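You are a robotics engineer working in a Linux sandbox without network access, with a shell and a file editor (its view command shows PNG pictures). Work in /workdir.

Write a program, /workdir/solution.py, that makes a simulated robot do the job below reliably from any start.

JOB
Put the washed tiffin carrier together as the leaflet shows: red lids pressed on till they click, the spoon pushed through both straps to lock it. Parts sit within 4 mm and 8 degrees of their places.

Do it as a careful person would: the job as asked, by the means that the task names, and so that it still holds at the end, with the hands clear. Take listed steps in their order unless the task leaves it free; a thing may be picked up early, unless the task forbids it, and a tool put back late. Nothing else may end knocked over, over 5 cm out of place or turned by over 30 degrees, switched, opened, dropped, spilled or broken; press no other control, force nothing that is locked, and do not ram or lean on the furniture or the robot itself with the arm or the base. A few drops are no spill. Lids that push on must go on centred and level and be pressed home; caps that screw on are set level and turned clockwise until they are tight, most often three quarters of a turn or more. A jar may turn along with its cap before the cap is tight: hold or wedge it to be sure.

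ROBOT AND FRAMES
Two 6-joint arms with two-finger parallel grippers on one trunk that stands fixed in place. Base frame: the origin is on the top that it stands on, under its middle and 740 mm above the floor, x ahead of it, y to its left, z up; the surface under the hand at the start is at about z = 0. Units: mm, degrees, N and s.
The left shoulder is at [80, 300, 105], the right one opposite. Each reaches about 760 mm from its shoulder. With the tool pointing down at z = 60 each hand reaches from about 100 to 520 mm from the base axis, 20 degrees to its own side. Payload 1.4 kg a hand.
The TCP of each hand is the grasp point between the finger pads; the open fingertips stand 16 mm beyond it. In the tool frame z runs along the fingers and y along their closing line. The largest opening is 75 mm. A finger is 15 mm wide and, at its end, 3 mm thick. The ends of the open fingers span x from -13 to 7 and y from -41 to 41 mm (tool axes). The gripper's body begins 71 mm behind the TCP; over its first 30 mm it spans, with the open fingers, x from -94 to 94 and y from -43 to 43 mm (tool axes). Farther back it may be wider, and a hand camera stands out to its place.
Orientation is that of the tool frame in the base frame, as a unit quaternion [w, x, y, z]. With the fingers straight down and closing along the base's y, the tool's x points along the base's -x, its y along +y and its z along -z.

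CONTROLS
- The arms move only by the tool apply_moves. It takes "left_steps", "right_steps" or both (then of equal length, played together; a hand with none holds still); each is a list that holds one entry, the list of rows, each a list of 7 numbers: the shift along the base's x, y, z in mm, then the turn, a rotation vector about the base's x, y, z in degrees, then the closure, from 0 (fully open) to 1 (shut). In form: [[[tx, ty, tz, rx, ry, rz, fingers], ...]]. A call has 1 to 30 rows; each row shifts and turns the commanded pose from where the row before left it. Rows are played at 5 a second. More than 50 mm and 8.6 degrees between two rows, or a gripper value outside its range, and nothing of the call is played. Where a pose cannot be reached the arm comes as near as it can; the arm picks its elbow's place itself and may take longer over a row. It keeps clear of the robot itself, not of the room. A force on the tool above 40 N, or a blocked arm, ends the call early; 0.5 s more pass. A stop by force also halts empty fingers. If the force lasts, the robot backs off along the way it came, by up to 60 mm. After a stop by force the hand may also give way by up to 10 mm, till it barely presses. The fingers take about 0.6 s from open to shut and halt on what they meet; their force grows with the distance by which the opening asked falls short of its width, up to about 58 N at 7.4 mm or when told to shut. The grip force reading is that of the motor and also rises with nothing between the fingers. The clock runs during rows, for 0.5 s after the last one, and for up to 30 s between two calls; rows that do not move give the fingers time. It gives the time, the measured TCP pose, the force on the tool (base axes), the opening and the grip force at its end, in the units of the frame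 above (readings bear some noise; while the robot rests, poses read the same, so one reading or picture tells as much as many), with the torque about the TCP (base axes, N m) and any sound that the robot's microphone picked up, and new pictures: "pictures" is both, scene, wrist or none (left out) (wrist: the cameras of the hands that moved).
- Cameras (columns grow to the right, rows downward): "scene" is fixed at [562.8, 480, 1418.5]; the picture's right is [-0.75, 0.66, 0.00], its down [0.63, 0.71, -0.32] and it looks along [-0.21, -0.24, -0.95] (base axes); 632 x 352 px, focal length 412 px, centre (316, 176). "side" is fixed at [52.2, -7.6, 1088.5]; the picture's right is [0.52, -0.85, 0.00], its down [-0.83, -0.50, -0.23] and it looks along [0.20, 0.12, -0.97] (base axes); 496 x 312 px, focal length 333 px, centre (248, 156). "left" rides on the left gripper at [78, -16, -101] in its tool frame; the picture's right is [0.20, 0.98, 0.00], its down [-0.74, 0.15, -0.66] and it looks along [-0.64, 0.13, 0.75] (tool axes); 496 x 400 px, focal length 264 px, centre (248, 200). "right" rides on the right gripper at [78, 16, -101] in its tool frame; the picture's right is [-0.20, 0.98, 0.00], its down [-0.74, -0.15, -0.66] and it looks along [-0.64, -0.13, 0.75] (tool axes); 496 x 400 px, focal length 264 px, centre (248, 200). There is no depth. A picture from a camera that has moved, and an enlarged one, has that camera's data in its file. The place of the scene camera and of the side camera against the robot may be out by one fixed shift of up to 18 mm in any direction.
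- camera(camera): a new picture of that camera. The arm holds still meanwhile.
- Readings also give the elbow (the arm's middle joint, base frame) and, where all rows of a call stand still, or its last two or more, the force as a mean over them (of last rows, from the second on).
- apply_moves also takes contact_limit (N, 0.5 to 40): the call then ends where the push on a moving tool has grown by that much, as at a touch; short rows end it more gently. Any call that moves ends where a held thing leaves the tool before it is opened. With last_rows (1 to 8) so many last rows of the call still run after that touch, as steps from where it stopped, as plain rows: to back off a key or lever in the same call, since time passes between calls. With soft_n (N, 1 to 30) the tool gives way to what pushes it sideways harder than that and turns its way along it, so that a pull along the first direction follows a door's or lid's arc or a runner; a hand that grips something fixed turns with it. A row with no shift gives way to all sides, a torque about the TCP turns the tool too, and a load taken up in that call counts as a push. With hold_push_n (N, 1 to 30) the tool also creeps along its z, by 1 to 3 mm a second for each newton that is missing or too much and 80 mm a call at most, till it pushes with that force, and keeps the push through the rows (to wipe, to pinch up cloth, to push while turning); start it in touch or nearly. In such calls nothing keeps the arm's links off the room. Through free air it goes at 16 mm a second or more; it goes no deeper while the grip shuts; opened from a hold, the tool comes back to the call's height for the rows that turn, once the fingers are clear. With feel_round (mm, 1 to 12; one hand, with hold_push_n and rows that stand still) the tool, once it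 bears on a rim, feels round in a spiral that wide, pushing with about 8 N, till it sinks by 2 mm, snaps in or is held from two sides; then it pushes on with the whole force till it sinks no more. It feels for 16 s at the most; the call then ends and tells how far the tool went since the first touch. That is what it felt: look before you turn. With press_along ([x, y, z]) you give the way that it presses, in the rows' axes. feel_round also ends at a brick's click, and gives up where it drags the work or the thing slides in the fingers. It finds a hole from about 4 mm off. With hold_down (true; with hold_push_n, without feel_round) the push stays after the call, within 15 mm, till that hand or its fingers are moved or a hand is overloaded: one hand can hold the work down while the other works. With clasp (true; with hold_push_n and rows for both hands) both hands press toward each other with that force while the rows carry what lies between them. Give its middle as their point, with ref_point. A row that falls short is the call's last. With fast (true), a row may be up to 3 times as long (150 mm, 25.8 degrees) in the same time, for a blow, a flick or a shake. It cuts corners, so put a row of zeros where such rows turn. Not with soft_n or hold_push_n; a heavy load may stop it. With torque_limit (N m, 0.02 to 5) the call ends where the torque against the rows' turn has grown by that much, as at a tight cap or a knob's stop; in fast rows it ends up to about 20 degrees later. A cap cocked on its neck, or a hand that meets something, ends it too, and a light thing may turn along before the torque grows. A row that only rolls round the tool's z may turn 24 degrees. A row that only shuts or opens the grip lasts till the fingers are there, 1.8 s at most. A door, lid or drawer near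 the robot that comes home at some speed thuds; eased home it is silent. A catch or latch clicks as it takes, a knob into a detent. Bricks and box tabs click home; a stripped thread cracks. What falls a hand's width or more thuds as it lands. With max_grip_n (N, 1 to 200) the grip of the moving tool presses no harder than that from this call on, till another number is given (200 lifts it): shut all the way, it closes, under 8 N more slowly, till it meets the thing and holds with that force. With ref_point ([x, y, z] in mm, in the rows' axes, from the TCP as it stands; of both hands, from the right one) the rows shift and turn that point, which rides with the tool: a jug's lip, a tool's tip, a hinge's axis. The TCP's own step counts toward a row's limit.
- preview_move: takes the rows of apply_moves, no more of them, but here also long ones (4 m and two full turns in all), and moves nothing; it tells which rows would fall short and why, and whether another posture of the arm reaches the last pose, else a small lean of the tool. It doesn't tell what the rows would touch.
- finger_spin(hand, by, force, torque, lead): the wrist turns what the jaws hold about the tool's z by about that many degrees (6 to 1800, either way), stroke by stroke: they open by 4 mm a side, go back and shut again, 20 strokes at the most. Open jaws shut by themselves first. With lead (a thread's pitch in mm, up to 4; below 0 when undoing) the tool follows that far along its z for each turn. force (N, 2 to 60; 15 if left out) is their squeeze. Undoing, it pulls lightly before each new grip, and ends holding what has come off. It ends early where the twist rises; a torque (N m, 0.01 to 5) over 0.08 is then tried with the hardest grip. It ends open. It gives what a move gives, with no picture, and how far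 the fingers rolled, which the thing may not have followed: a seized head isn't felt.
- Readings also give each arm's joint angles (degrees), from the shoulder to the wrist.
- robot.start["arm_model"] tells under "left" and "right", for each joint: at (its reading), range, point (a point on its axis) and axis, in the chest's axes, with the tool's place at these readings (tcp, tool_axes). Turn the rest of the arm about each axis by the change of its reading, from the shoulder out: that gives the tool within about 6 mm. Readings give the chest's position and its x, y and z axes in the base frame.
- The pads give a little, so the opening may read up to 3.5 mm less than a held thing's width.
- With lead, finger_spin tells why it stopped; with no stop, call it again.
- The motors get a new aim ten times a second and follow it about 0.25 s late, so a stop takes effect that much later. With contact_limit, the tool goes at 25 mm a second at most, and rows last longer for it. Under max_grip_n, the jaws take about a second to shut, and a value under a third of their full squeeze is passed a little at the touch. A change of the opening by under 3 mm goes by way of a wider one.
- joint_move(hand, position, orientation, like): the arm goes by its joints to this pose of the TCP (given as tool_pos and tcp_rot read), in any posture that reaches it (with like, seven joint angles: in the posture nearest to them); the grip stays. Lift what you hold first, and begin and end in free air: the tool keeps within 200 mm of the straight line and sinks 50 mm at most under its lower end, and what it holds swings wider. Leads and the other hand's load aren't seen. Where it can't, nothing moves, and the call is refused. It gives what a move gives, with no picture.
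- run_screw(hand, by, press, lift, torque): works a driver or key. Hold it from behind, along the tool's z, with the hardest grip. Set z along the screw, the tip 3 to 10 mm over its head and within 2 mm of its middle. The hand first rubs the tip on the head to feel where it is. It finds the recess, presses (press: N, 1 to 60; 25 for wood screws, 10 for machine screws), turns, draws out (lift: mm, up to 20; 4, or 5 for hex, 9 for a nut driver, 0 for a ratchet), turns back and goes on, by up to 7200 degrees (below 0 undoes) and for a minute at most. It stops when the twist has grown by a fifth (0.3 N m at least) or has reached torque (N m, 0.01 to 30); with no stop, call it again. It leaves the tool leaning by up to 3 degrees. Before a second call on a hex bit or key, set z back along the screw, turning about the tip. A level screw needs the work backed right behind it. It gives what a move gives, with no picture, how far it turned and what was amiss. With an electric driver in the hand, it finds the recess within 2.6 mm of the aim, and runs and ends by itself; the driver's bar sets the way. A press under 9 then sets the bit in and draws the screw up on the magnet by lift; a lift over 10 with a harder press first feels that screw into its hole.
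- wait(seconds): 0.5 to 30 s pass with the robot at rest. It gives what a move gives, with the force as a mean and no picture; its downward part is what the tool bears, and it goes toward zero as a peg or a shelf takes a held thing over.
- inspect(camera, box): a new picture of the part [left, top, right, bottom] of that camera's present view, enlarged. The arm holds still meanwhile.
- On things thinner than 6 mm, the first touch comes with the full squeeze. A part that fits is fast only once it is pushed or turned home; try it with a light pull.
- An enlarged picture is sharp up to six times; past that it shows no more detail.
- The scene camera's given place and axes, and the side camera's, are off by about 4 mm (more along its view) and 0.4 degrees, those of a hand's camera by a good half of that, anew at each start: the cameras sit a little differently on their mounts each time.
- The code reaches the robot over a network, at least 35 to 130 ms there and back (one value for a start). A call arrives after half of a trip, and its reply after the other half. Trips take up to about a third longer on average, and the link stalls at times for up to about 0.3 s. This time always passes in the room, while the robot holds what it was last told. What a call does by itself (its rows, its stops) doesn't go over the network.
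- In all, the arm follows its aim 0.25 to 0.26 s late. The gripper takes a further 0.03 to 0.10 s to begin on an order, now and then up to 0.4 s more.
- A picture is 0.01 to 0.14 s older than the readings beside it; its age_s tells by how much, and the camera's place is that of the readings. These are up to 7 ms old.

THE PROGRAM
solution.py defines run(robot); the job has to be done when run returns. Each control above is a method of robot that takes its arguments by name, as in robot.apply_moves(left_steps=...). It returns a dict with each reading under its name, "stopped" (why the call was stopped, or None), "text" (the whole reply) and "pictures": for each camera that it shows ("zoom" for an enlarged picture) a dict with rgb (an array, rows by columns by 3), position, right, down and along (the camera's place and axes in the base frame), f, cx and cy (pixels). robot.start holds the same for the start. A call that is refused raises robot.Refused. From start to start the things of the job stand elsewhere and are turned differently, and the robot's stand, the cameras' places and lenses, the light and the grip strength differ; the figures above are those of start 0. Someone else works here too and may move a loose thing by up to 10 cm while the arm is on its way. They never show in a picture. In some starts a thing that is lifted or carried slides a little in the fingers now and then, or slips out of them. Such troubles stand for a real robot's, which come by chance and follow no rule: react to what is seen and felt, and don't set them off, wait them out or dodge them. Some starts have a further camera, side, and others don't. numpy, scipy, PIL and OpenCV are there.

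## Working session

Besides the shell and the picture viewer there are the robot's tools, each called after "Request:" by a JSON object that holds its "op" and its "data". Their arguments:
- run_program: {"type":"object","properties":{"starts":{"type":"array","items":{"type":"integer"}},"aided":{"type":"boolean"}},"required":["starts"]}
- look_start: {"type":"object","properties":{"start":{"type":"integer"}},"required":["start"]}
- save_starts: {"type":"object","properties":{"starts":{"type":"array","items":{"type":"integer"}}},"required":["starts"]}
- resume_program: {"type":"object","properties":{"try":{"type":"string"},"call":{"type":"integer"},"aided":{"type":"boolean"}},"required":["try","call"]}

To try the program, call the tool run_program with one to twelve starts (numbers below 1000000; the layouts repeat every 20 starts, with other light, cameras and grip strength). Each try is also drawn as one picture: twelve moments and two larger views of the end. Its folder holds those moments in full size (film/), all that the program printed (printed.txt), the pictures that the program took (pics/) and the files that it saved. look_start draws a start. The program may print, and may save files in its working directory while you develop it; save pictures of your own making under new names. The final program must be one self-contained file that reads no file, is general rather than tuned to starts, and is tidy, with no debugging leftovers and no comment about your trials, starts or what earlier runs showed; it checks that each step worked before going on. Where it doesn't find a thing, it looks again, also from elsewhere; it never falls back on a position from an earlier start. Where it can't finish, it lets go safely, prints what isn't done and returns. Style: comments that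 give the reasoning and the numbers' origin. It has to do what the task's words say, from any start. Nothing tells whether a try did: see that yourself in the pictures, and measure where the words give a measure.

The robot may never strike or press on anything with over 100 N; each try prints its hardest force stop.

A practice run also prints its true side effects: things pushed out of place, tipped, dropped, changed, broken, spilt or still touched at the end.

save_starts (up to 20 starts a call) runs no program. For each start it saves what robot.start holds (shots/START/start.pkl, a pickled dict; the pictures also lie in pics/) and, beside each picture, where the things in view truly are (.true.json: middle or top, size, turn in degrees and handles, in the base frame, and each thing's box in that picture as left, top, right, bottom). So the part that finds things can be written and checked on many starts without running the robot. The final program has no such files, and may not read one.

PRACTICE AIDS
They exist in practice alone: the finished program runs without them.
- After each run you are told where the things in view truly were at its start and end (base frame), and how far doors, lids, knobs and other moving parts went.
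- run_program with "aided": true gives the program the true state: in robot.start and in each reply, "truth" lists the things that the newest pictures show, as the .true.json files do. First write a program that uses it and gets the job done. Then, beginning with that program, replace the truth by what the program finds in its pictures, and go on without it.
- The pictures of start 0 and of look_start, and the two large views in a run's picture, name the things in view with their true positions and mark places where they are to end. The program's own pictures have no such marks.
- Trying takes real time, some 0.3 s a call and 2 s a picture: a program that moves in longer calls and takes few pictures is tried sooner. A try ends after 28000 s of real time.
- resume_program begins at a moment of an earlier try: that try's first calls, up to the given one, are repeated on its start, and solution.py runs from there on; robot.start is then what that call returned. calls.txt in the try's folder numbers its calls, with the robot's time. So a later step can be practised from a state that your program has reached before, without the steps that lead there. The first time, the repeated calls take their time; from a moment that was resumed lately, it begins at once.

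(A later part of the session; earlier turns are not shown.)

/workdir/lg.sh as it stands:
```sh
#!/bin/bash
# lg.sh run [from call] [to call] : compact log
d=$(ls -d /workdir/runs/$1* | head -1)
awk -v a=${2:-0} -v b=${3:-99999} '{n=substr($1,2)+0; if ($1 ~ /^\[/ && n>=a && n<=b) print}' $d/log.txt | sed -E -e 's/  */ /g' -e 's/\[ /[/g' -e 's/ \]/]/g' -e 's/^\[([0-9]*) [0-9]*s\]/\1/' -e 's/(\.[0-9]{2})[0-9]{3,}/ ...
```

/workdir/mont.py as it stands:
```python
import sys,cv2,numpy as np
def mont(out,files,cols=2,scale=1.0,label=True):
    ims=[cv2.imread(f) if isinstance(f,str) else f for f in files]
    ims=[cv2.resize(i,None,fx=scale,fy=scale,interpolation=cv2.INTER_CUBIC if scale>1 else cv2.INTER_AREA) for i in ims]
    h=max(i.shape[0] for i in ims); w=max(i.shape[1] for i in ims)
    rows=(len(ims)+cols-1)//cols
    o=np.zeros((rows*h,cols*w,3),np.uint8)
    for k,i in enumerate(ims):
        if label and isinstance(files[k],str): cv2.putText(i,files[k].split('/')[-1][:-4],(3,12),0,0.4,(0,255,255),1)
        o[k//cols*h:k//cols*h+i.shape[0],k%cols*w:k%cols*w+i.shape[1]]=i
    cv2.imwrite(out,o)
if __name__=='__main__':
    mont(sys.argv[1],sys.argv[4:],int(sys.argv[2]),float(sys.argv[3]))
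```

```bash
cd /workdir && W=150 ./lg.sh 033_start81 1064 1200 | head -90; S=1.0 C=3 python3 vs.py 033_start81 1069 1139 1145
```

```text
1064 see 1064 knobbed lid: OK 0.97/1/227 [-1. -0.2 0.4 0. -0.1 0.] sd [1.8 1.8 0.8]
1065 glide l z=78.1 miss [1.4 2. 2.2] 0.5 F [6. 2. 2.] 
1066 glide l z=64.2 miss [-0.1 -0.1 -1.1] 0.4 F [-1. -0. 1.] 
1067 glide l z=50.4 miss [0. 0.5 -0.7] 0.1 F [-1. -1. 2.] 
1069 see 1069 knobbed lid: OK 0.93/2/267 [-0.2 -0.5 0.2 0. -0.2 0.] sd [0.7 0.6 0.7]
1070 glide l z=50.4 miss [-1.4 1.1 -0.3] 0.2 F [2. 2. 0.] 
1071 glide l z=50.4 miss [-0.9 0.8 0.] 0.2 F [1. 1. 0.] 
1072 glide l z=50.4 miss [-0. 0.9 0.5] 0.1 F [6. 2. 1.] 
1073 glide l z=42.7 miss [-0. 0. -0.9] 0.2 F [-1. 0. 1.] 
1074 glide l z=35.0 miss [0.6 -0.1 0.3] 0.2 F [2. -0. 2.] 
1075 glide l z=32.0 miss [-0.5 0.1 -1.7] 0.3 F [0. 2. 1.] 
1076 glide l z=32.0 miss [-0. -0.3 -1.4] 0.3 F [0. -1. 2.] 
1078 glide l z=63.2 miss [-1. -1.5 1.2] 0.2 F [1. 0. -3.] 
1079 reply {'stopped': 'stopped in row 3 (left hand): the held thing left the tool; the commanded pose is now the measured one', 'stopped in row 3 (le
1080 TROUBLE the knobbed lid isn't where it was
1082 glide l z=89.8 miss [-3.4 -3.7 0.7] 1.0 F [-4. -2. -2.] 
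1083 glide l z=109.8 miss [-2.2 -2.7 1.6] 0.7 F [-2. -1. -2.] 
1086 found knobbed lid [451. 492. 4.] 0 0.91
1086 fetch knobbed lid left lack 0.0 seat [11.8 10.76] [451.35 491.6 4.] tilt 20.00 [-3.08 0. 27.93]
1086 PICK left knobbed lid
1090 see 1090 knobbed lid: OK 0.96/1/214 [-1.1 0.1 0.2 0.1 -0.1 0.] sd [1.8 1.7 0.8]
1091 glide l z=91.9 miss [-2.5 -0.8 1.7] 0.4 F [6. 4. 1.] 
1092 glide l z=91.9 miss [-2.2 -0.7 1.2] 0.2 F [1. 0. -1.] 
1093 glide l z=78.1 miss [-0.8 -0.3 -0.5] 0.3 F [4. 1. 3.] 
1094 glide l z=64.2 miss [0.2 0.2 0.5] 0.1 F [4. 1. 2.] 
1095 glide l z=50.3 miss [-0.8 -0.4 -1.7] 0.4 F [0. -0. 2.] 
1097 see 1097 knobbed lid: OK 0.93/1/269 [-0.1 -0.3 0.2 -0.1 -0.2 0.] sd [0.8 0.7 0.7]
1098 glide l z=50.4 miss [0.8 0.5 1.6] 0.2 F [4. 2. 0.] 
1099 glide l z=50.4 miss [-1.8 -1.4 -1.4] 0.6 F [-4. -2. -2.] 
1100 glide l z=50.4 miss [0.5 0.7 1.3] 0.2 F [6. 3. 0.] 
1101 glide l z=50.4 miss [-0.7 -1. -0.3] 0.5 F [-3. -1. -2.] 
1102 glide l z=50.4 miss [-0.8 -0.7 -0.4] 0.5 F [2. 2. -0.] 
1103 glide l z=50.4 miss [0.9 0.3 1.3] 0.2 F [6. 3. 0.] 
1104 glide l z=42.7 miss [0.5 -0.2 -2.1] 0.3 F [-0. -0. 3.] 
1105 glide l z=35.0 miss [0.7 0.6 -0.4] 0.3 F [-1. -1. 2.] 
1106 glide l z=32.0 miss [-1.7 -1. -0.7] 0.3 F [-5. -2. -1.] 
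1107 glide l z=32.0 miss [-1.9 -0.7 -0.9] 0.3 F [-4. -2. 0.] 
1108 glide l z=32.0 miss [-1.6 -1.1 -0.9] 0.3 F [1. 1. 1.] 
1110 glide l z=62.8 miss [0. 0.3 2.] 0.1 F [0. 1. -4.] 
1111 reply {'stopped': 'stopped in row 3 (left hand): the held thing left the tool; the commanded pose is now the measured one', 'stopped in row 3 (le
1112 TROUBLE the knobbed lid isn't where it was
1114 glide l z=88.6 miss [-0.6 0.3 1.] 0.4 F [-1. -1. -3.] 
1115 glide l z=108.6 miss [-0.6 -0.6 -0.1] 0.5 F [-2. -2. -2.] 
1118 found knobbed lid [451. 492. 4.] 0 0.92
1118 fetch knobbed lid left lack 0.0 seat [11.8 10.76] [450.79 491.95 4.] tilt 20.00 [-3.08 0. 27.93]
1118 PICK left knobbed lid
1122 see 1122 knobbed lid: OK 0.96/0/217 [-0.5 -0.2 0.3 -0. -0.1 0.] sd [1.7 1.7 0.8]
1123 glide l z=92.0 miss [-2. -0.1 1.6] 0.3 F [1. 0. -1.] 
1124 glide l z=78.1 miss [-1.7 -0.4 -1.] 0.1 F [3. 1. 2.] 
1125 glide l z=64.2 miss [-0.3 0.7 0.2] 0.1 F [3. 1. 1.] 
1126 glide l z=50.4 miss [-0.8 0.9 -2.] 0.3 F [-1. -1. 2.] 
1128 see 1128 knobbed lid: OK 0.94/1/268 [-0. -0.2 0.3 -0.1 -0.2 0.] sd [0.7 0.6 0.6]
1129 glide l z=50.4 miss [-0.7 0.3 -0.1] 0.2 F [0. 1. 2.] 
1130 glide l z=42.7 miss [-0.4 0. -0.2] 0.1 F [-1. 0. 2.] 
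1131 glide l z=35.0 miss [-0.3 -0.5 -0.4] 0.2 F [-0. -0. 2.] 
1132 glide l z=32.0 miss [-1. -0.6 -1.4] 0.2 F [-0. 0. 3.] 
1133 glide l z=32.0 miss [1.1 0.1 1.] 0.3 F [1. 1. -0.] 
1134 glide l z=32.0 miss [-0.3 -0.4 -0.2] 0.2 F [-4. -3. -0.] 
1136 glide l z=62.6 miss [-0.6 -0.5 1.6] 0.0 F [0. -0. -5.] 
1137 glide l z=92.6 miss [-1.3 -0.9 1.1] 0.0 F [-1. 0. -2.] 
1137 width 29.8
1137 PLACE left knobbed lid
1139 see 1139 knobbed lid: NO 0.15/16/251 0.18/5/250 [-2.9 -0.3 8.8 -0.8 0.7 0.9] sd [1.7 0.8 0.9]
1139 TROUBLE the knobbed lid isn't seen in the hand
1140 reply {'stopped': 'stopped in row 1 (left hand): the held thing left the tool; the commanded pose is now the measured one', 'stopped in row 1 (le
1141 fetch knobbed lid left lack 0.0 seat [11.8 10.76] [450.39 492.57 64.12] tilt 20.00 [-3.08 0. 27.93]
1141 PICK left knobbed lid
1145 see 1145 knobbed lid: NO 0.21/6/225 0.49/23/166 [-33. -6.3 -0.9 3.3 1.5 -4.2] sd [1.8 1. 1.]
1145 TROUBLE the knobbed lid isn't where it was
1147 glide l z=173.1 miss [-1.3 0.7 -0.] 0.4 F [-6. -3. -4.] 
1148 glide l z=193.1 miss [-1.2 -0.9 -0.7] 0.4 F [-6. -5. -5.] 
1151 found knobbed lid [453. 492. 4.] 0 0.91
1151 fetch knobbed lid left lack 0.0 seat [11.8 10.76] [453.11 492.11 4.] tilt 20.00 [-3.08 0. 27.93]
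1151 PICK left knobbed lid
1155 see 1155 knobbed lid: OK 0.96/0/219 [-0.7 -0.3 0. -0. -0.1 0.] sd [1.7 1.7 0.8]
1156 glide l z=91.9 miss [-2.3 -1.4 -0.9] 0.7 F [3. 2. 2.] 
1157 glide l z=91.9 miss [-0.9 -0.2 0.7] 0.5 F [3. 2. 1.] 
1158 glide l z=78.1 miss [0.4 0.8 -0.7] 0.3 F [2. 1. 2.] 
1159 glide l z=64.2 miss [1.1 0.1 -0.6] 0.3 F [1. 0. 2.] 
1160 glide l z=50.3 miss [0.2 -0.1 -0.8] 0.3 F [-0. -0. 2.] 
1162 see 1162 knobbed lid: OK 0.93/1/265 [0.3 -0.3 0.3 -0.1 -0.2 -0.] sd [0.8 0.7 0.6]
1163 glide l z=42.7 miss [0.3 -0. -1.] 0.2 F [0. -0. 2.] 
1164 glide l z=35.0 miss [0.4 0.1 0.3] 0.2 F [-0. -1. 2.] 
1165 glide l z=32.0 miss [0.1 0.2 0.1] 0.3 F [-6. -3. -0.] 
1167 glide l z=61.8 miss [-1.7 -0.2 1.5] 0.2 F [1. 1. -4.] 
1168 glide l z=91.8 miss [0.4 0.1 1.6] 0.1 F [0. -0. -3.] 
1168 width 29.8
1168 PLACE left knobbed lid
1170 see 1170 knobbed lid: OK 0.87/0/221 [0.4 -0.1 0.2 -0. -0. -0.] sd [1.7 0.7 0.9]
1170 way 18 0 12.0
```

View /workdir/tmp/a.png

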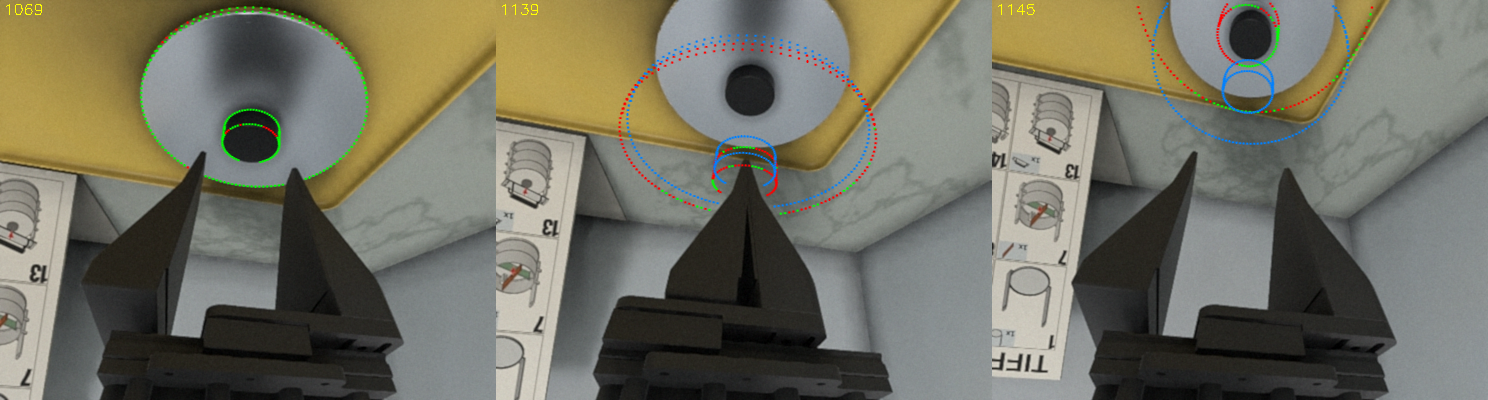

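```bash
cd /workdir && S=1.0 C=3 python3 vs.py 033_start87 1247 1250 1260 1264 1251 1261 1265
```

```text
(no output)
```

View /workdir/tmp/a.png

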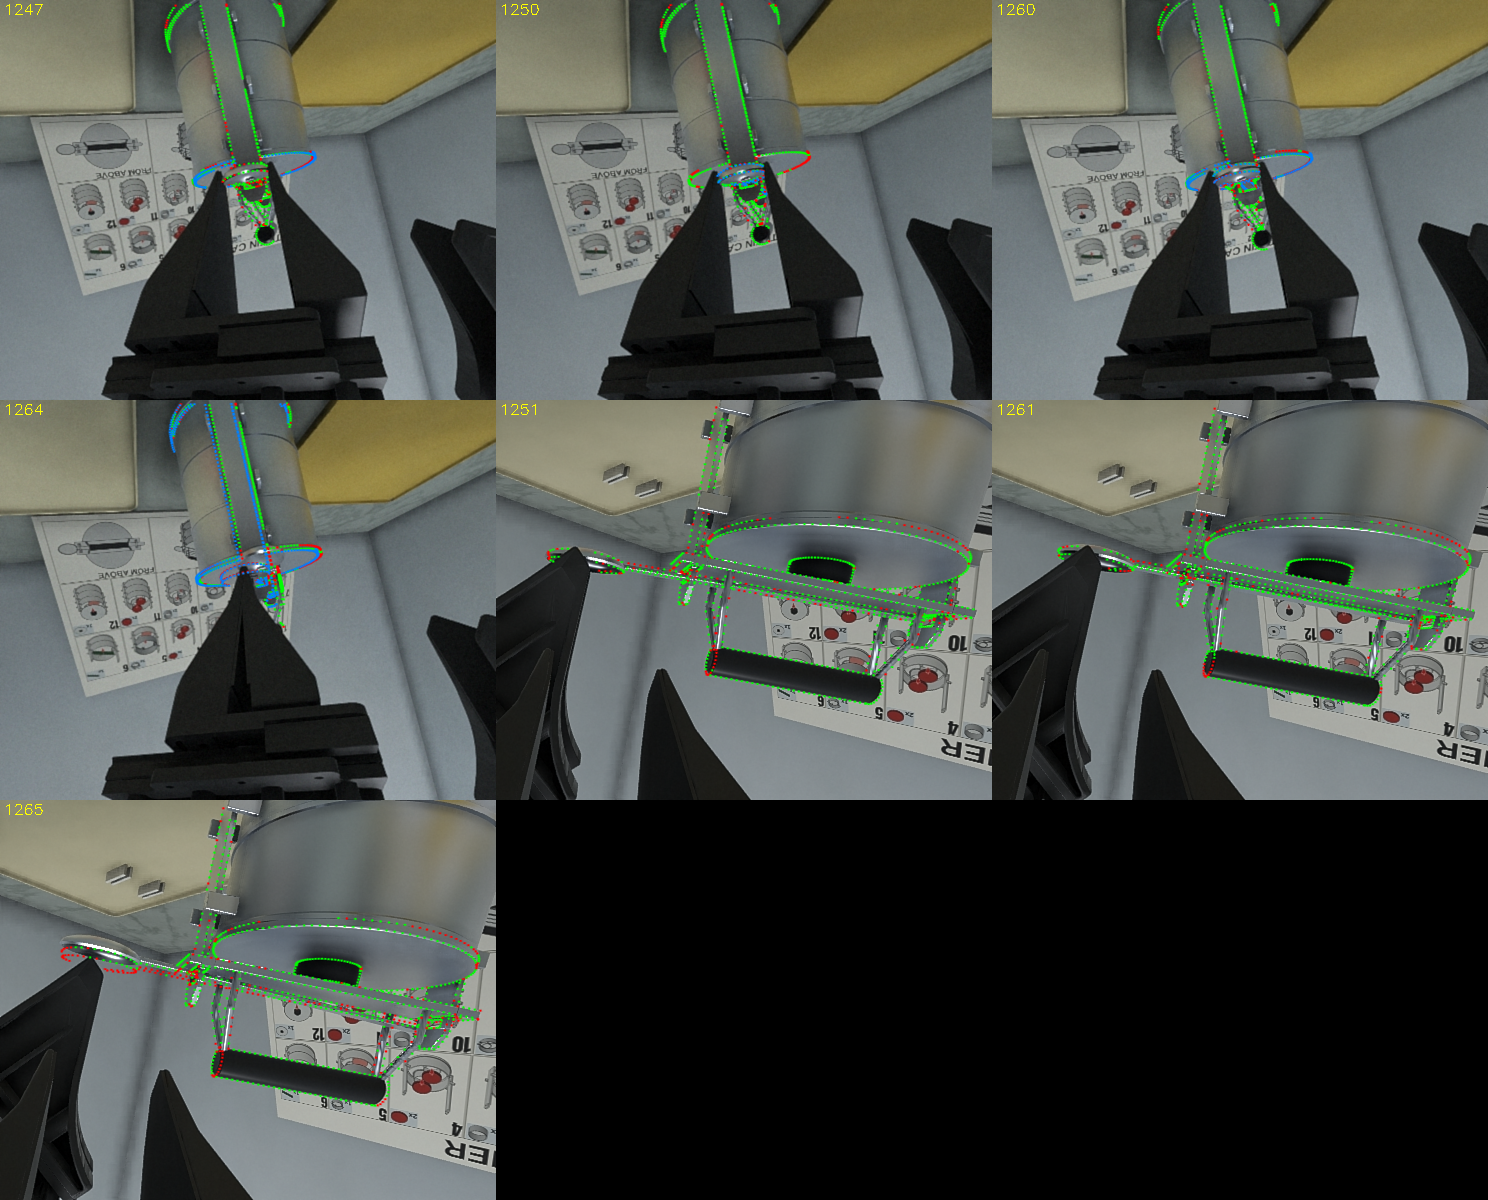

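```bash
cd /workdir && W=150 ./lg.sh 033_start85 0 1100 | grep -E "PUT|PICK|PLACE|TROUBLE|fetch|move|enter|after|slid|watch|found|way" | awk '$1>380' | cut -c1-150 | head -120
```

```text
392 PLACE left red lid
394 way 4 0 2.35
397 way 4 0 2.38
424 PUT deep tin cpu 39 MB 251
424 fetch deep tin left lack 0.0 seat [10.4 10.4] [466.75 316.39 4.] tilt 44.0 [-39.44 43.92 56.37]
424 PICK left deep tin
441 PLACE left deep tin
443 way 1 0 11.63
446 way 1 0 11.49
482 enter 6 0 True [0.44 3.69 0.99 0.27] [-2.85 -2.34 0.44 -0.29 0.95 -0.27]
488 after True [0.17 0.79 0.2 0.76]
488 PUT long divider cpu 42 MB 251
488 fetch long divider right lack 1.34 seat [-1. -2.35] [494.35 -180.53 4.] tilt 15.99 [-20.48 0. 35.31]
488 PICK right long divider
506 PLACE right long divider
508 way 1 -10 -3.57
511 way 1 -10 -3.12
512 watch 12 0.49
539 slid [-0.44 0.05 -0.86 -1.5 4.7 1.23]
542 TROUBLE the long divider has slid too far in the hand
547 PLACE right long divider
550 TROUBLE the long divider sits badly in the hand
551 PLACE right long divider
553 way 0 0 12.0
577 after True [-0.04 1.31 0.21 0.15]
577 fetch long divider right lack 0.0 seat [-1.86 -1.67] [369.85 -19.04 3.96] tilt 15.99 [-20.48 0. 35.31]
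577 PICK right long divider
594 PLACE right long divider
596 way 1 -10 -3.15
599 way 1 -10 -3.28
600 watch 12 0.51
621 enter 26.0 0 True [31.05 1.07 1.12 0.11] [1.07 0.04 30.11 0.41 -1.04 0.12]
642 enter 26.0 1 True [25.62 3.12 2.67 0.09] [3.11 0.21 23.23 0.4 -2.64 0.1]
661 enter 26.0 2 True [25.66 0.99 1.93 0.07] [0.97 0.23 23.93 0.31 -1.9 0.08]
673 enter 26.0 3 True [26.82 2.72 0.5 0.1] [-2.71 0.21 26.39 0.14 -0.48 0.1]
694 enter 26.0 4 True [25.72 1.11 1.57 0.12] [1.1 0.15 24.33 0.27 -1.54 0.12]
714 enter 26.0 5 True [25.91 1.31 1.5 0.19] [1.29 0.25 24.56 0.22 -1.49 0.2]
729 enter 26.0 6 True [26.33 3.12 0.57 0.06] [-2.96 0.98 26.1 0.51 -0.25 0.06]
746 enter 26.0 7 True [29.48 0.99 1.27 0.24] [0.51 -0.85 28.42 0.49 -1.17 -0.24]
762 enter 26.0 8 True [26.09 1.75 0.42 0.19] [-1.68 -0.51 25.92 0.37 -0.19 -0.19]
779 enter 26.0 9 True [26.76 2.35 0.69 0.11] [-2.34 0.27 26.32 0.48 -0.49 0.11]
798 enter 26.0 10 True [25.77 1.57 1.53 0.03] [1.57 -0.04 24.44 0.4 -1.47 -0.02]
812 enter 26.0 11 True [29.6 1.64 0.98 0.14] [-1.4 -0.84 28.78 0.4 -0.9 0.14]
833 enter 26.0 12 True [25.77 2.12 1.69 0.1] [2.09 -0.36 24.27 0.34 -1.65 -0.09]
850 enter 26.0 13 True [27.18 1.27 0.89 0.31] [0.47 1.18 26.49 0.46 -0.76 0.31]
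866 enter 26.0 14 True [27.06 1.69 0.71 0.01] [-1.64 -0.41 26.5 0.34 -0.62 0.01]
886 enter 26.0 15 True [25.97 3. 2.1 0.09] [2.98 -0.35 24.09 0.33 -2.08 -0.09]
890 TROUBLE the long divider doesn't go into its place
895 PLACE right long divider
898 way 1 -10 -6.34
901 way 1 -10 -6.46
902 watch 13 0.84
926 enter 26.0 0 False [22.29 1.33 1.14 0.18] [1.21 -0.56 21.34 0.47 -1.04 -0.17]
938 after True [0.07 0.1 0.03 0.52]
938 PUT short divider cpu 104 MB 251
938 fetch short divider left lack inf seat [9.36 -inf] [448.5 -181.23 4.] tilt 0.0 [-30. 0. 34.]
938 move short divider right 0.0 [370. -20. 4.] 0.0 0
938 PICK right short divider
957 PLACE right short divider
959 way 0 0 12.0
983 after True [-1.1 5.33 4.82 0.24]
983 fetch short divider left lack 0.0 seat [9.35 -inf] [375.05 -20.31 2.9] tilt 26.0 [-25.95 0. 35.45]
983 PICK left short divider
988 TROUBLE the short divider isn't where it was
995 found short divider [349. -18. 4.] 1 0.63
995 fetch short divider left lack 0.0 seat [9.35 -inf] [348.98 -18.46 4.] tilt 26.0 [-25.95 0. 35.45]
995 PICK left short divider
999 TROUBLE the short divider isn't where it was
1006 found short divider [351. -18. 4.] 1 0.62
1006 fetch short divider left lack 0.0 seat [9.35 -inf] [350.74 -18.42 4.] tilt 26.0 [-25.95 0. 35.45]
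1006 PICK left short divider
1010 TROUBLE the short divider isn't where it was
1017 found short divider [351. -18. 4.] 1 0.59
1017 fetch short divider left lack 0.0 seat [9.35 -inf] [350.79 -18.42 4.] tilt 26.0 [-25.95 0. 35.45]
1017 PICK left short divider
1021 TROUBLE the short divider isn't where it was
1028 found short divider [351. -18. 4.] 1 0.62
1028 fetch short divider left lack 0.0 seat [9.35 -inf] [350.9 -18.41 4.] tilt 26.0 [-25.95 0. 35.45]
1028 PICK left short divider
1032 TROUBLE the short divider isn't where it was
1039 found short divider [345. -19. 4.] 1 0.63
1039 fetch short divider left lack 0.0 seat [9.35 -inf] [345.3 -18.59 4.] tilt 26.0 [-25.95 0. 35.45]
1039 PICK left short divider
1043 TROUBLE the short divider isn't where it was
1050 found short divider [344. -19. 4.] 1 0.63
1050 fetch short divider left lack 0.0 seat [9.35 -inf] [343.6 -18.64 4.] tilt 26.0 [-25.95 0. 35.45]
1050 PICK left short divider
1054 TROUBLE the short divider isn't where it was
1061 found short divider [351. -19. 4.] 1 0.64
1061 fetch short divider left lack 0.0 seat [9.35 -inf] [350.9 -18.51 4.] tilt 26.0 [-25.95 0. 35.45]
1061 PICK left short divider
1065 TROUBLE the short divider isn't where it was
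```

```bash
cd /workdir && W=150 ./lg.sh 033_start85 957 990; echo; W=150 ./lg.sh 033_start85 551 578; S=1.0 C=3 python3 vs.py 033_start85 959 972 983 987 577
```

```text
957 glide r z=99.6 miss [0.2 -0.3 2.2] 0.2 F [1. -1. -2.] 
957 width 2.0
957 PLACE right short divider
959 see 959 short divider: OK 0.96/1/108 [1.1 -0.2 -0.3 -0.1 -1.2 0.1] sd [2.1 0.6 1.]
959 way 0 0 12.0
962 see 962 short divider: OK 0.96/0/108 [0.3 -0.1 -0.1 -0.1 -0.4 -0.] sd [0.9 0.2 0.8]
963 glide r z=64.0 miss [1.7 1. 0.9] 0.4 F [4. 5. -0.] 
964 glide r z=64.0 miss [0.6 0.4 0.3] 0.3 F [-2. -2. -2.] 
965 glide r z=46.0 miss [-1.4 -0.4 -3.] 0.4 F [1. 0. 3.] 
966 glide r z=28.0 miss [-1.1 -0.9 -0.9] 0.5 F [-0. -0. 1.] 
967 glide r z=10.0 miss [-0.4 -0.1 0.2] 0.3 F [-2. -2. 0.] 
969 see 969 short divider: OK 0.99/0/108 [0.4 -0.1 -0.2 -0. -0.3 0.1] sd [0.8 0.2 0.8]
970 glide r z=8.0 miss [-0.1 -0. -0.3] 0.5 F [1. 1. 2.] 
971 glide r z=6.0 miss [0.2 0.5 -1.4] 0.6 F [0. -0. 1.] 
972 glide r z=4.0 miss [-1. -0.7 -0.8] 0.5 F [-0. -1. 2.] 
973 glide r z=2.0 miss [-1.3 -0.2 -1.5] 0.4 F [-1. 0. 6.] 
974 glide r z=-0.0 miss [-0.9 0.3 -2.2] 0.3 F [2. 3. 11.] 
977 glide r z=25.2 miss [0.4 0.3 -1.6] 0.3 F [0. -0. 2.] 
980 glide r z=55.5 miss [-0.1 -1.3 -0.5] 0.3 F [-0. 1. -3.] 
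981 glide r z=85.5 miss [-1.3 0.2 0.5] 0.4 F [1. 1. -3.] 
983 see 983 short divider: OK 0.66/42/196 0.74/2/200 [5.5 -0.4 -1.1 -4.7 1.1 0.3] sd [2.4 2.4 0.8]
983 after True [-1.1 5.33 4.82 0.24]
983 fetch short divider left lack 0.0 seat [9.35 -inf] [375.05 -20.31 2.9] tilt 26.0 [-25.95 0. 35.45]
983 PICK left short divider
988 see 988 short divider: NO 0.40/20/185 0.50/7/195 [-8.7 -2.4 -8.5 0.2 7.3 2.] sd [3.5 1.2 3.7]
988 TROUBLE the short divider isn't where it was
990 glide l z=118.7 miss [0. 0.2 2.6] 0.3 F [-0. -0. -2.] 

551 glide r z=214.3 miss [-1.6 -2.5 -0.3] 0.6 F [-3. -4. -3.] 
551 PLACE right long divider
553 see 553 long divider: OK 0.91/0/79 [0.1 -0.1 0. -0.1 0. -0.] sd [0.4 0.2 0.3]
553 way 0 0 12.0
556 see 556 long divider: OK 0.95/0/79 [0.2 0. 0.1 -0. -0. 0.] sd [0.4 0.2 0.3]
557 glide r z=64.0 miss [-0.8 -0.6 -0.1] 0.2 F [5. 4. 2.] 
558 glide r z=46.0 miss [1.2 1.1 2.] 0.3 F [4. 5. 1.] 
559 glide r z=28.0 miss [-0.7 -0.5 -2.] 0.2 F [-0. 0. 3.] 
560 glide r z=10.0 miss [-0.8 -0.3 -1.4] 0.2 F [-1. -0. 2.] 
562 see 562 long divider: OK 0.97/0/79 [0.2 0. 0.1 -0. -0.1 0.1] sd [0.4 0.2 0.3]
563 glide r z=10.0 miss [-0.8 -0. -0.4] 0.3 F [2. 3. 1.] 
564 glide r z=8.0 miss [-0.9 -1.1 -1.4] 0.4 F [-4. -4. 0.] 
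565 glide r z=6.0 miss [-1. -0.9 -0.7] 0.3 F [1. 1. 2.] 
566 glide r z=4.0 miss [-0.8 0.2 -0.4] 0.2 F [-3. -4. 0.] 
567 glide r z=2.0 miss [-0.4 0.3 -1.1] 0.2 F [3. 3. 7.] 
568 glide r z=-0.0 miss [0.1 -0.3 -2.7] 0.3 F [2. 2. 10.] 
571 glide r z=25.0 miss [-0.6 0. -1.] 0.2 F [-0. -1. 2.] 
574 glide r z=55.4 miss [-2.4 -1. 0.4] 0.3 F [1. 0. -3.] 
575 glide r z=85.4 miss [0.1 -1. 0.3] 0.2 F [1. 1. -3.] 
577 see 577 long divider: OK 0.83/1/215 0.92/2/216 [-0.3 1.2 -0.2 -0.3 0. -0.1] sd [2.5 2.5 0.8]
577 after True [-0.04 1.31 0.21 0.15]
577 fetch long divider right lack 0.0 seat [-1.86 -1.67] [369.85 -19.04 3.96] tilt 15.99 [-20.48 0. 35.31]
577 PICK right long divider
```

View /workdir/tmp/a.png

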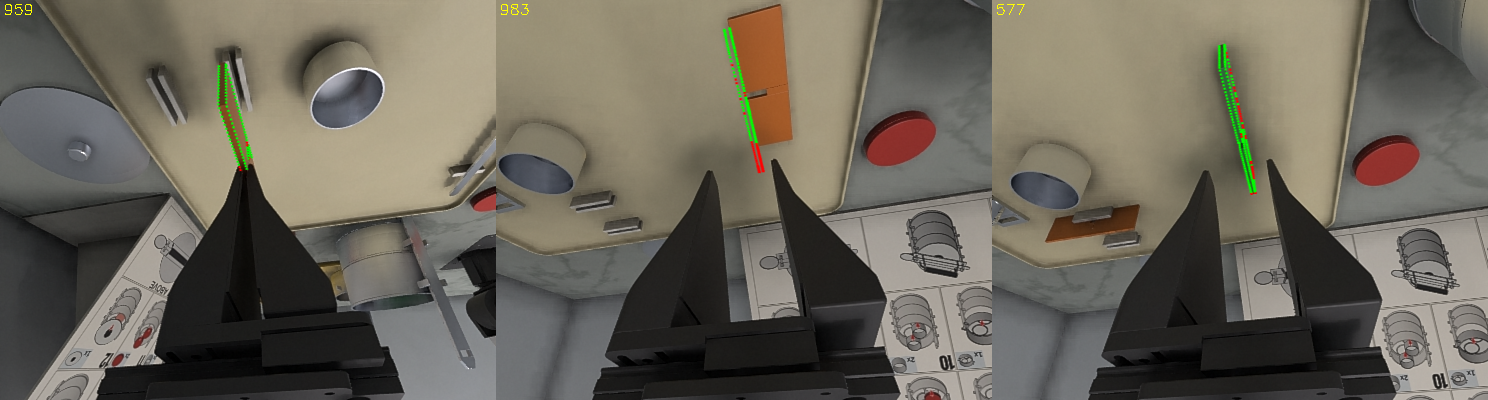

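```bash
cd /workdir && W=150 ./lg.sh 033_start86 0 1100 | grep -E "red lid|TROUBLE|found frame|rehearse" | grep -v "see " | cut -c1-150 | head -60; W=150 ./lg.sh 033_start83 | tail -32; cat runs/033_start83/printed.txt | tail -12
```

```text
12 found frame [359. 150. -0.] 89 0.76
12 found red lid [377. 16. 4.] 0 0.99
12 found red lid [349. -66. 4.] 0 0.99
12 found red lid [679. -170. -0.] 0 0.98
12 found red lid [471. 130. -0.] 0 0.97
63 rehearse [351.85 148.75 0.09] 90 [0. -3.2 -3.2 0.25 0. -1.14 0. -4. -3.8 -1.38 -2.6 0.]
230 PUT red lid cpu 28 MB 249
230 fetch red lid left lack 0.0 seat [0.19 -1.82] [340.24 -69.28 3.98] tilt 38.00 [-0.58 5.51 19.42]
230 PICK left red lid
240 TROUBLE the red lid isn't where it was
247 found red lid [287. -126. 4.] 0 0.98
247 fetch red lid left lack 0.0 seat [0.21 -1.83] [287.23 -125.99 4.] tilt 38.00 [0.58 5.51 19.42]
247 PICK left red lid
262 PLACE left red lid
292 PUT red lid cpu 32 MB 249
292 fetch red lid left lack 0.0 seat [1.71 -3.06] [369.38 13.83 3.97] tilt 20.00 [0.95 2.93 19.93]
292 PICK left red lid
311 PLACE left red lid
890 PUT red lid cpu 79 MB 249
890 fetch red lid right lack 7.01 seat [1.83 -5.19] [668.7 -171.34 -0.] tilt 46.0 [-6.33 -1.35 18.65]
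890 move red lid right 0.0 [350. -40. 4.] 0.0 0
890 PICK right red lid
908 PLACE right red lid
933 fetch red lid left lack 0.0 seat [1.83 -5.16] [349.98 -39.99 4.] tilt 38.00 [-0.58 5.51 19.42]
933 PICK left red lid
951 PLACE left red lid
981 PUT red lid cpu 83 MB 249
981 fetch red lid left lack inf seat [2.28 -4.69] [460.19 129.86 -0.11] tilt 19.99 [3.08 0. 19.25]
981 TROUBLE no hand gets a good hold on the red lid
984 fetch red lid left lack inf seat [2.28 -4.69] [460.19 129.86 -0.11] tilt 19.99 [3.08 0. 19.25]
984 TROUBLE no hand gets a good hold on the red lid
987 fetch red lid left lack inf seat [2.28 -4.69] [460.19 129.86 -0.11] tilt 19.99 [3.08 0. 19.25]
987 TROUBLE no hand gets a good hold on the red lid
987 fetch red lid left lack inf seat [2.28 -4.69] [460.19 129.86 -0.11] tilt 19.99 [3.08 0. 19.25]
987 TROUBLE no hand gets a good hold on the red lid
987 fetch red lid left lack inf seat [2.28 -4.69] [460.19 129.86 -0.11] tilt 19.99 [3.08 0. 19.25]
987 TROUBLE no hand gets a good hold on the red lid
987 fetch red lid left lack inf seat [2.28 -4.69] [460.19 129.86 -0.11] tilt 19.99 [3.08 0. 19.25]
987 TROUBLE no hand gets a good hold on the red lid
987 fetch red lid left lack inf seat [2.28 -4.69] [460.19 129.86 -0.11] tilt 19.99 [3.08 0. 19.25]
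987 TROUBLE no hand gets a good hold on the red lid
987 fetch red lid left lack inf seat [2.28 -4.69] [460.19 129.86 -0.11] tilt 19.99 [3.08 0. 19.25]
987 TROUBLE no hand gets a good hold on the red lid
12 found yellow tray [364. 409. -0.] 0 0.97
12 found cream tray [363. -129. -0.] 0 0.99
12 found knobbed lid [443. 489. 4.] 0 1.0
12 found flat lid [461. -25. 4.] 0 0.84
12 found two-well tin [284. 490. 4.] 130 0.8
12 found two-well tin [283. 330. 4.] 130 0.77
12 found frame [222. 152. -0.] 2 0.75
12 found deep tin [443. 330. 4.] 130 0.74
12 found red lid [56. 98. -0.] 0 1.0
12 found red lid [312. 24. 4.] 0 1.0
12 found red lid [467. 124. -0.] 0 0.99
12 found red lid [346. -218. 4.] 0 0.99
12 found short divider [437. -179. 4.] 90 0.91
12 found handle [327. -364. 0.] 169 0.84
12 found long divider [487. -182. 4.] 90 0.81
12 found spoon [227. -91. 14.] -90 0.94
12 found pot [578. -273. 0.] 0 0.94
12 found pot [571. -147. 0.] 0 0.92
12 found pot [48. -90. -0.] 0 0.91
12 found pot [486. -281. 4.] 0 0.87
12 Traceback (most recent call last):
numpy/_core/fromnumeric.py:3860: RuntimeWarning: Mean of empty slice.
  return _methods._mean(a, axis=axis, dtype=dtype,
numpy/_core/_methods.py:136: RuntimeWarning: invalid value encountered in divide
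  ret = um.true_divide(
 return _wrapfunc(a, 'argmin', axis=axis, out=out, **kwds)
    return bound(*args, **kwds)
ValueError: attempt to get argmin of an empty sequence
```

```bash
cd /workdir && cat src/d_tracking.py | sed -n 95,171p; cat src/e_arm.py; cat hz.py | head -60
```

```text
class Belief:
    """The joint uncertainty of all nodes."""

    def __init__(self):
        self.nodes, self.covariance = [], np.zeros((0, 0))

    def add(self, node, *sigmas):
        size = len(self.covariance)
        node.slot = slice(size, size + len(sigmas))
        self.covariance = np.pad(self.covariance, (0, len(sigmas)))
        self.nodes.append(node)
        self.loosen(node, variances(*sigmas))
        return node

    def loosen(self, node, covariance):
        self.covariance[node.slot, node.slot] += covariance

    def sway(self, node):
        """The step of a node's pose in the base frame for each error of the state."""
        if node is None:
            return np.zeros((6, len(self.covariance)))
        result = passed_down(node.local) @ self.sway(node.parent)
        if node.slot:
            result[:, node.slot] += node.own_sway()
        return result

    def relative(self, node, base):
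        """A node's pose in the axes of another, and the sway of that."""
        local = node.pose if base is None else inverse(base.pose) @ node.pose
        return local, self.sway(node) - passed_down(local) @ self.sway(base)

    def doubt(self, node, base):
        sway = self.relative(node, base)[1]
        return sway @ self.covariance @ sway.T

    def learn(self, node, base, found, information, doubt):
        """Take in a fit of a node's relative pose that was made with `doubt` as its prior."""
        local, sway = self.relative(node, base)
        cross = self.covariance @ sway.T
        change = cross @ np.linalg.solve(doubt, step_between(local, found))
        self.covariance -= cross @ np.linalg.solve(np.eye(6) + information @ doubt, information) @ cross.T
        self.covariance = (self.covariance + self.covariance.T) / 2
        for other in self.nodes:
            other.correct(change[other.slot])

    def assume(self, node, base, local, information):
        """Take in that a node stands at this relative pose."""
        doubt = self.doubt(node, base) + 1e-6 * np.eye(6)
        present = self.relative(node, base)[0]
        step = doubt @ np.linalg.solve(np.eye(6) + information @ doubt, information @ step_between(present, local))
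        self.learn(node, base, nudged(present, step), information, doubt)

    def transform(self, node, rows):
        """Replace a node's errors by this blend of all errors."""
        self.covariance[node.slot] = rows @ self.covariance
        self.covariance[:, node.slot] = self.covariance @ rows.T

    def hand_over(self, node, parent):
        """From now on the node moves with this parent."""
        node.local, sway = self.relative(node, parent)
        node.parent = parent
        self.transform(node, sway)

    def reset(self, node, parent, local, *sigmas):
        """Forget where a node was."""
        node.parent, node.local = parent, local
        self.transform(node, np.zeros((6, len(self.covariance))))
        self.loosen(node, variances(*sigmas))

    def fade(self, node, kept, sigmas):
        """Let a small error partly give way to a fresh one of this size."""
        rows = np.zeros((6, len(self.covariance)))
        rows[:, node.slot] = kept * np.eye(6)
        self.transform(node, rows)
        node.local = nudged(np.eye(4), kept * step_between(np.eye(4), node.local))
        self.loosen(node, (1 - kept ** 2) * variances(*sigmas))

# ======================================================================================
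# The arms
# ======================================================================================

WIDE_OPEN = 75.0
# Upright over its foot, an arm hides little from the cameras and is out of the other's way.
REST = np.array([0.0, -15, 50, 25, 90, 0])
FOLDED = np.array([0.0, -32, 100, 62, 90, 0])  # the same for an arm that holds a part, which stays low
WOBBLE = np.array([0.6, 0.6, 0.6, 0.2, 0.2, 0.2])  # what fixed joint offsets leave unexplained (mm, degrees)
STICKING = np.array([0.1, 0.2, 0.2, 0.5, 0.5, 0.5])  # degrees by which friction holds each joint back
MOST_SAG = 12.0  # mm; more than the arm gives under its own weight and a part's


class Trouble(Exception):
    """A step didn't go as planned."""


class Lost(Trouble):
    """A part isn't where it was believed to be."""

    def __init__(self, part):
        super().__init__(f"the {part.kind.name} isn't where it was")
        self.part = part


class Missing(Exception):
    """A part can't be found at all."""


class Arm:
    """One arm: what it reads, what it was last told (`aim`), and what the filter makes of it."""

    def __init__(self, name, belief, reply):
        self.name, self.side, self.belief = name, SIDE[name], belief
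        # The readings are off most at the wrist: the tool is said to lie 2 to 6 degrees from them.
        self.links = belief.add(Links(self.side, self.joints_in(reply)), 0.6, 0.6, 0.6, 3.5, 1.6, 2.5, 3, 3, 3, 0.7, 0.7)
        self.tool = belief.add(Node(self.links, np.eye(4)), *WOBBLE)
        self.camera = belief.add(Node(self.tool, camera_mount(self.side)), 1.3, 1.3, 2.8, 0.2, 0.2, 0.2)
        self.aim, self.sag, self.opening, self.held = self.joints, np.zeros(6), WIDE_OPEN, None
        self.shunned = []
        self.note(reply)

    @property
    def joints(self):
        return self.links.joints

    def joints_in(self, reply):
        """The tool's pose is read more finely than the joint angles, so these are worked out from it."""
        w, x, y, z = reply[f"{self.name}_tcp_rot"]
        joints = joints_for(self.side, pose(reply[f"{self.name}_tool_pos"], Rotation.from_quat([x, y, z, w]).as_matrix()))
        listed = np.delete(reply[f"{self.name}_joint angles"], 2)
        return joints if np.abs(joints - listed).max() < 1.5 else listed

    def note(self, reply):
        joints = self.joints_in(reply)
        moved = norm((joints - self.joints) * MM_PER_DEGREE)
        self.links.set_joints(joints)
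        if moved > 1.5:
            # The offsets are learnt with the fingers pointing down, and hold less well far from that.
            tilt = 180 - lean_of(self.links.pose)
            self.belief.fade(self.tool, np.exp(-(moved + 20) / 300), WOBBLE * np.interp(tilt, (35, 60), (1, 3.5)))
        self.width = reply[f"{self.name}_grip_width"]
        self.force = np.array(reply[f"{self.name}_contact_force"])

    def joints_to(self, tool):
        """The readings at which the tool truly has this pose."""
        return joints_for(self.side, inverse(self.links.mount) @ tool @ inverse(self.tool.local)) - self.links.offsets

    def miss(self, tool, point):
        """How far a point of the tool is from where this pose has it, and the turn that is missing."""
        here = self.tool.pose
        return carry(tool, point) - carry(here, point), rotation_vector(tool[:3, :3] @ here[:3, :3].T)

    def swing(self, change):
        """How far a small change of the joints takes the hand; a degree of turn counts as 4 mm."""
        return norm(step_between(*tool_pose(self.side, np.array([self.joints, self.joints + change]))) * (1, 1, 1, 4, 4, 4))

    def fingers(self):
        return [Placed(FINGERS[s], self.tool.pose @ pose((0, s * self.width / 2, 0))) for s in BOTH]

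    def rods(self):
        rods = link_rods(self.side, self.joints + self.links.offsets)
        return [Rod(*carry(self.links.mount, [a, b]), radius) for a, b, radius in rods]

    def solids(self):
        return self.rods() + self.fingers() + [Placed(PALMS[self.side], self.tool.pose)]
# offline harness: from hz import *; cell = load('017_start0', 435)
import glob, pickle, os
_cwd = os.getcwd(); os.makedirs('/workdir/tmp/h', exist_ok=True); os.chdir('/workdir/tmp/h')
exec(''.join(open(f).read() for f in sorted(glob.glob('/workdir/src/[a-z]_*.py'))), globals())
os.chdir(_cwd)
def say(*a): print(*a)
class Fake:
    Refused = Exception; truth = None
    def __init__(s, n): s.start = pickle.load(open(f'/workdir/shots/{n % 20}/start.pkl', 'rb'))
def load(run, call, keep=False):
    cell = Job(Fake(int(run.split('start')[1])))
    restore(cell, pickle.load(open(f'/workdir/runs/{run}/state_{call:04d}.pkl', 'rb')))
    if not keep:
        for a in cell.arms: a.links.set_joints(REST)
    return cell
def part_of(cell, kind, k=0): return [p for p in cell.parts if p.kind is kind][k]
def sees(run):
    f = open(f'/workdir/runs/{run}/sees.pkl', 'rb'); R = []
    while True:
        try: R.append(pickle.load(f))
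        except EOFError: return R
def goto(cell, run, n, R={}):
    """set the arms as at picture n; returns picture, arm"""
    R[run] = R.get(run) or sees(run); r = next(r for r in R[run] if r['n'] == n)
    files = [p for p in sorted(glob.glob(f'/workdir/runs/{run}/pics/*.png'), key=lambda p: int(os.path.basename(p).split('_')[0])) if not os.path.basename(p).startswith('000')]
    for a in cell.arms:
        moved = norm((r['joints'][a.name] - a.joints) * MM_PER_DEGREE)
        if moved > 1.5: a.links.set_joints(r["joints"][a.name]); cell.belief.fade(a.tool, np.exp(-(moved + 20) / 300), WOBBLE * np.interp(180 - lean_of(a.links.pose), (35, 60), (1, 3.5)))
        a.links.set_joints(r['joints'][a.name])
    p = Picture(dict(rgb=cv2.imread(files[r['pic'] - 1])[..., ::-1], f=r['f'], cx=r['centre'][0] + .5, cy=r['centre'][1] + .5, position=(0, 0, 0), right=(1, 0, 0), down=(0, 1, 0), along=(0, 0, 1))); p.n = n
    return p, next(a for a in cell.arms if a.name == r['cam'])
def draw(cell, p, arm, parts, box=None, s=4, g=1.0):
    x0, y0, x1, y1 = box or (0, 0, p.width, p.height)
    im = cv2.resize(p.rgb[y0:y1, x0:x1, ::-1], None, fx=s, fy=s, interpolation=cv2.INTER_CUBIC); im = (255 * (im / 255.) ** g).astype(np.uint8)
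    for k, part in enumerate(parts):
        for q in Outline(p, part.shape, cell.belief.relative(part, arm.camera)[0], cell.blockers(arm.camera, part)).pixels:
            cv2.circle(im, tuple((((q + .5 - (x0, y0)) * s - .5) * 16).round().astype(int).tolist()), 14, [(0, 255, 0), (255, 128, 0), (0, 0, 255), (255, 0, 255), (0, 255, 255)][k % 5], -1, cv2.LINE_AA, 4)
    return im
def show(ims, c=2):
    from mont import mont
    if os.path.exists('/workdir/tmp/a.png'): os.remove('/workdir/tmp/a.png')
    mont('/workdir/tmp/a.png', ims, min(c, len(ims)))
```

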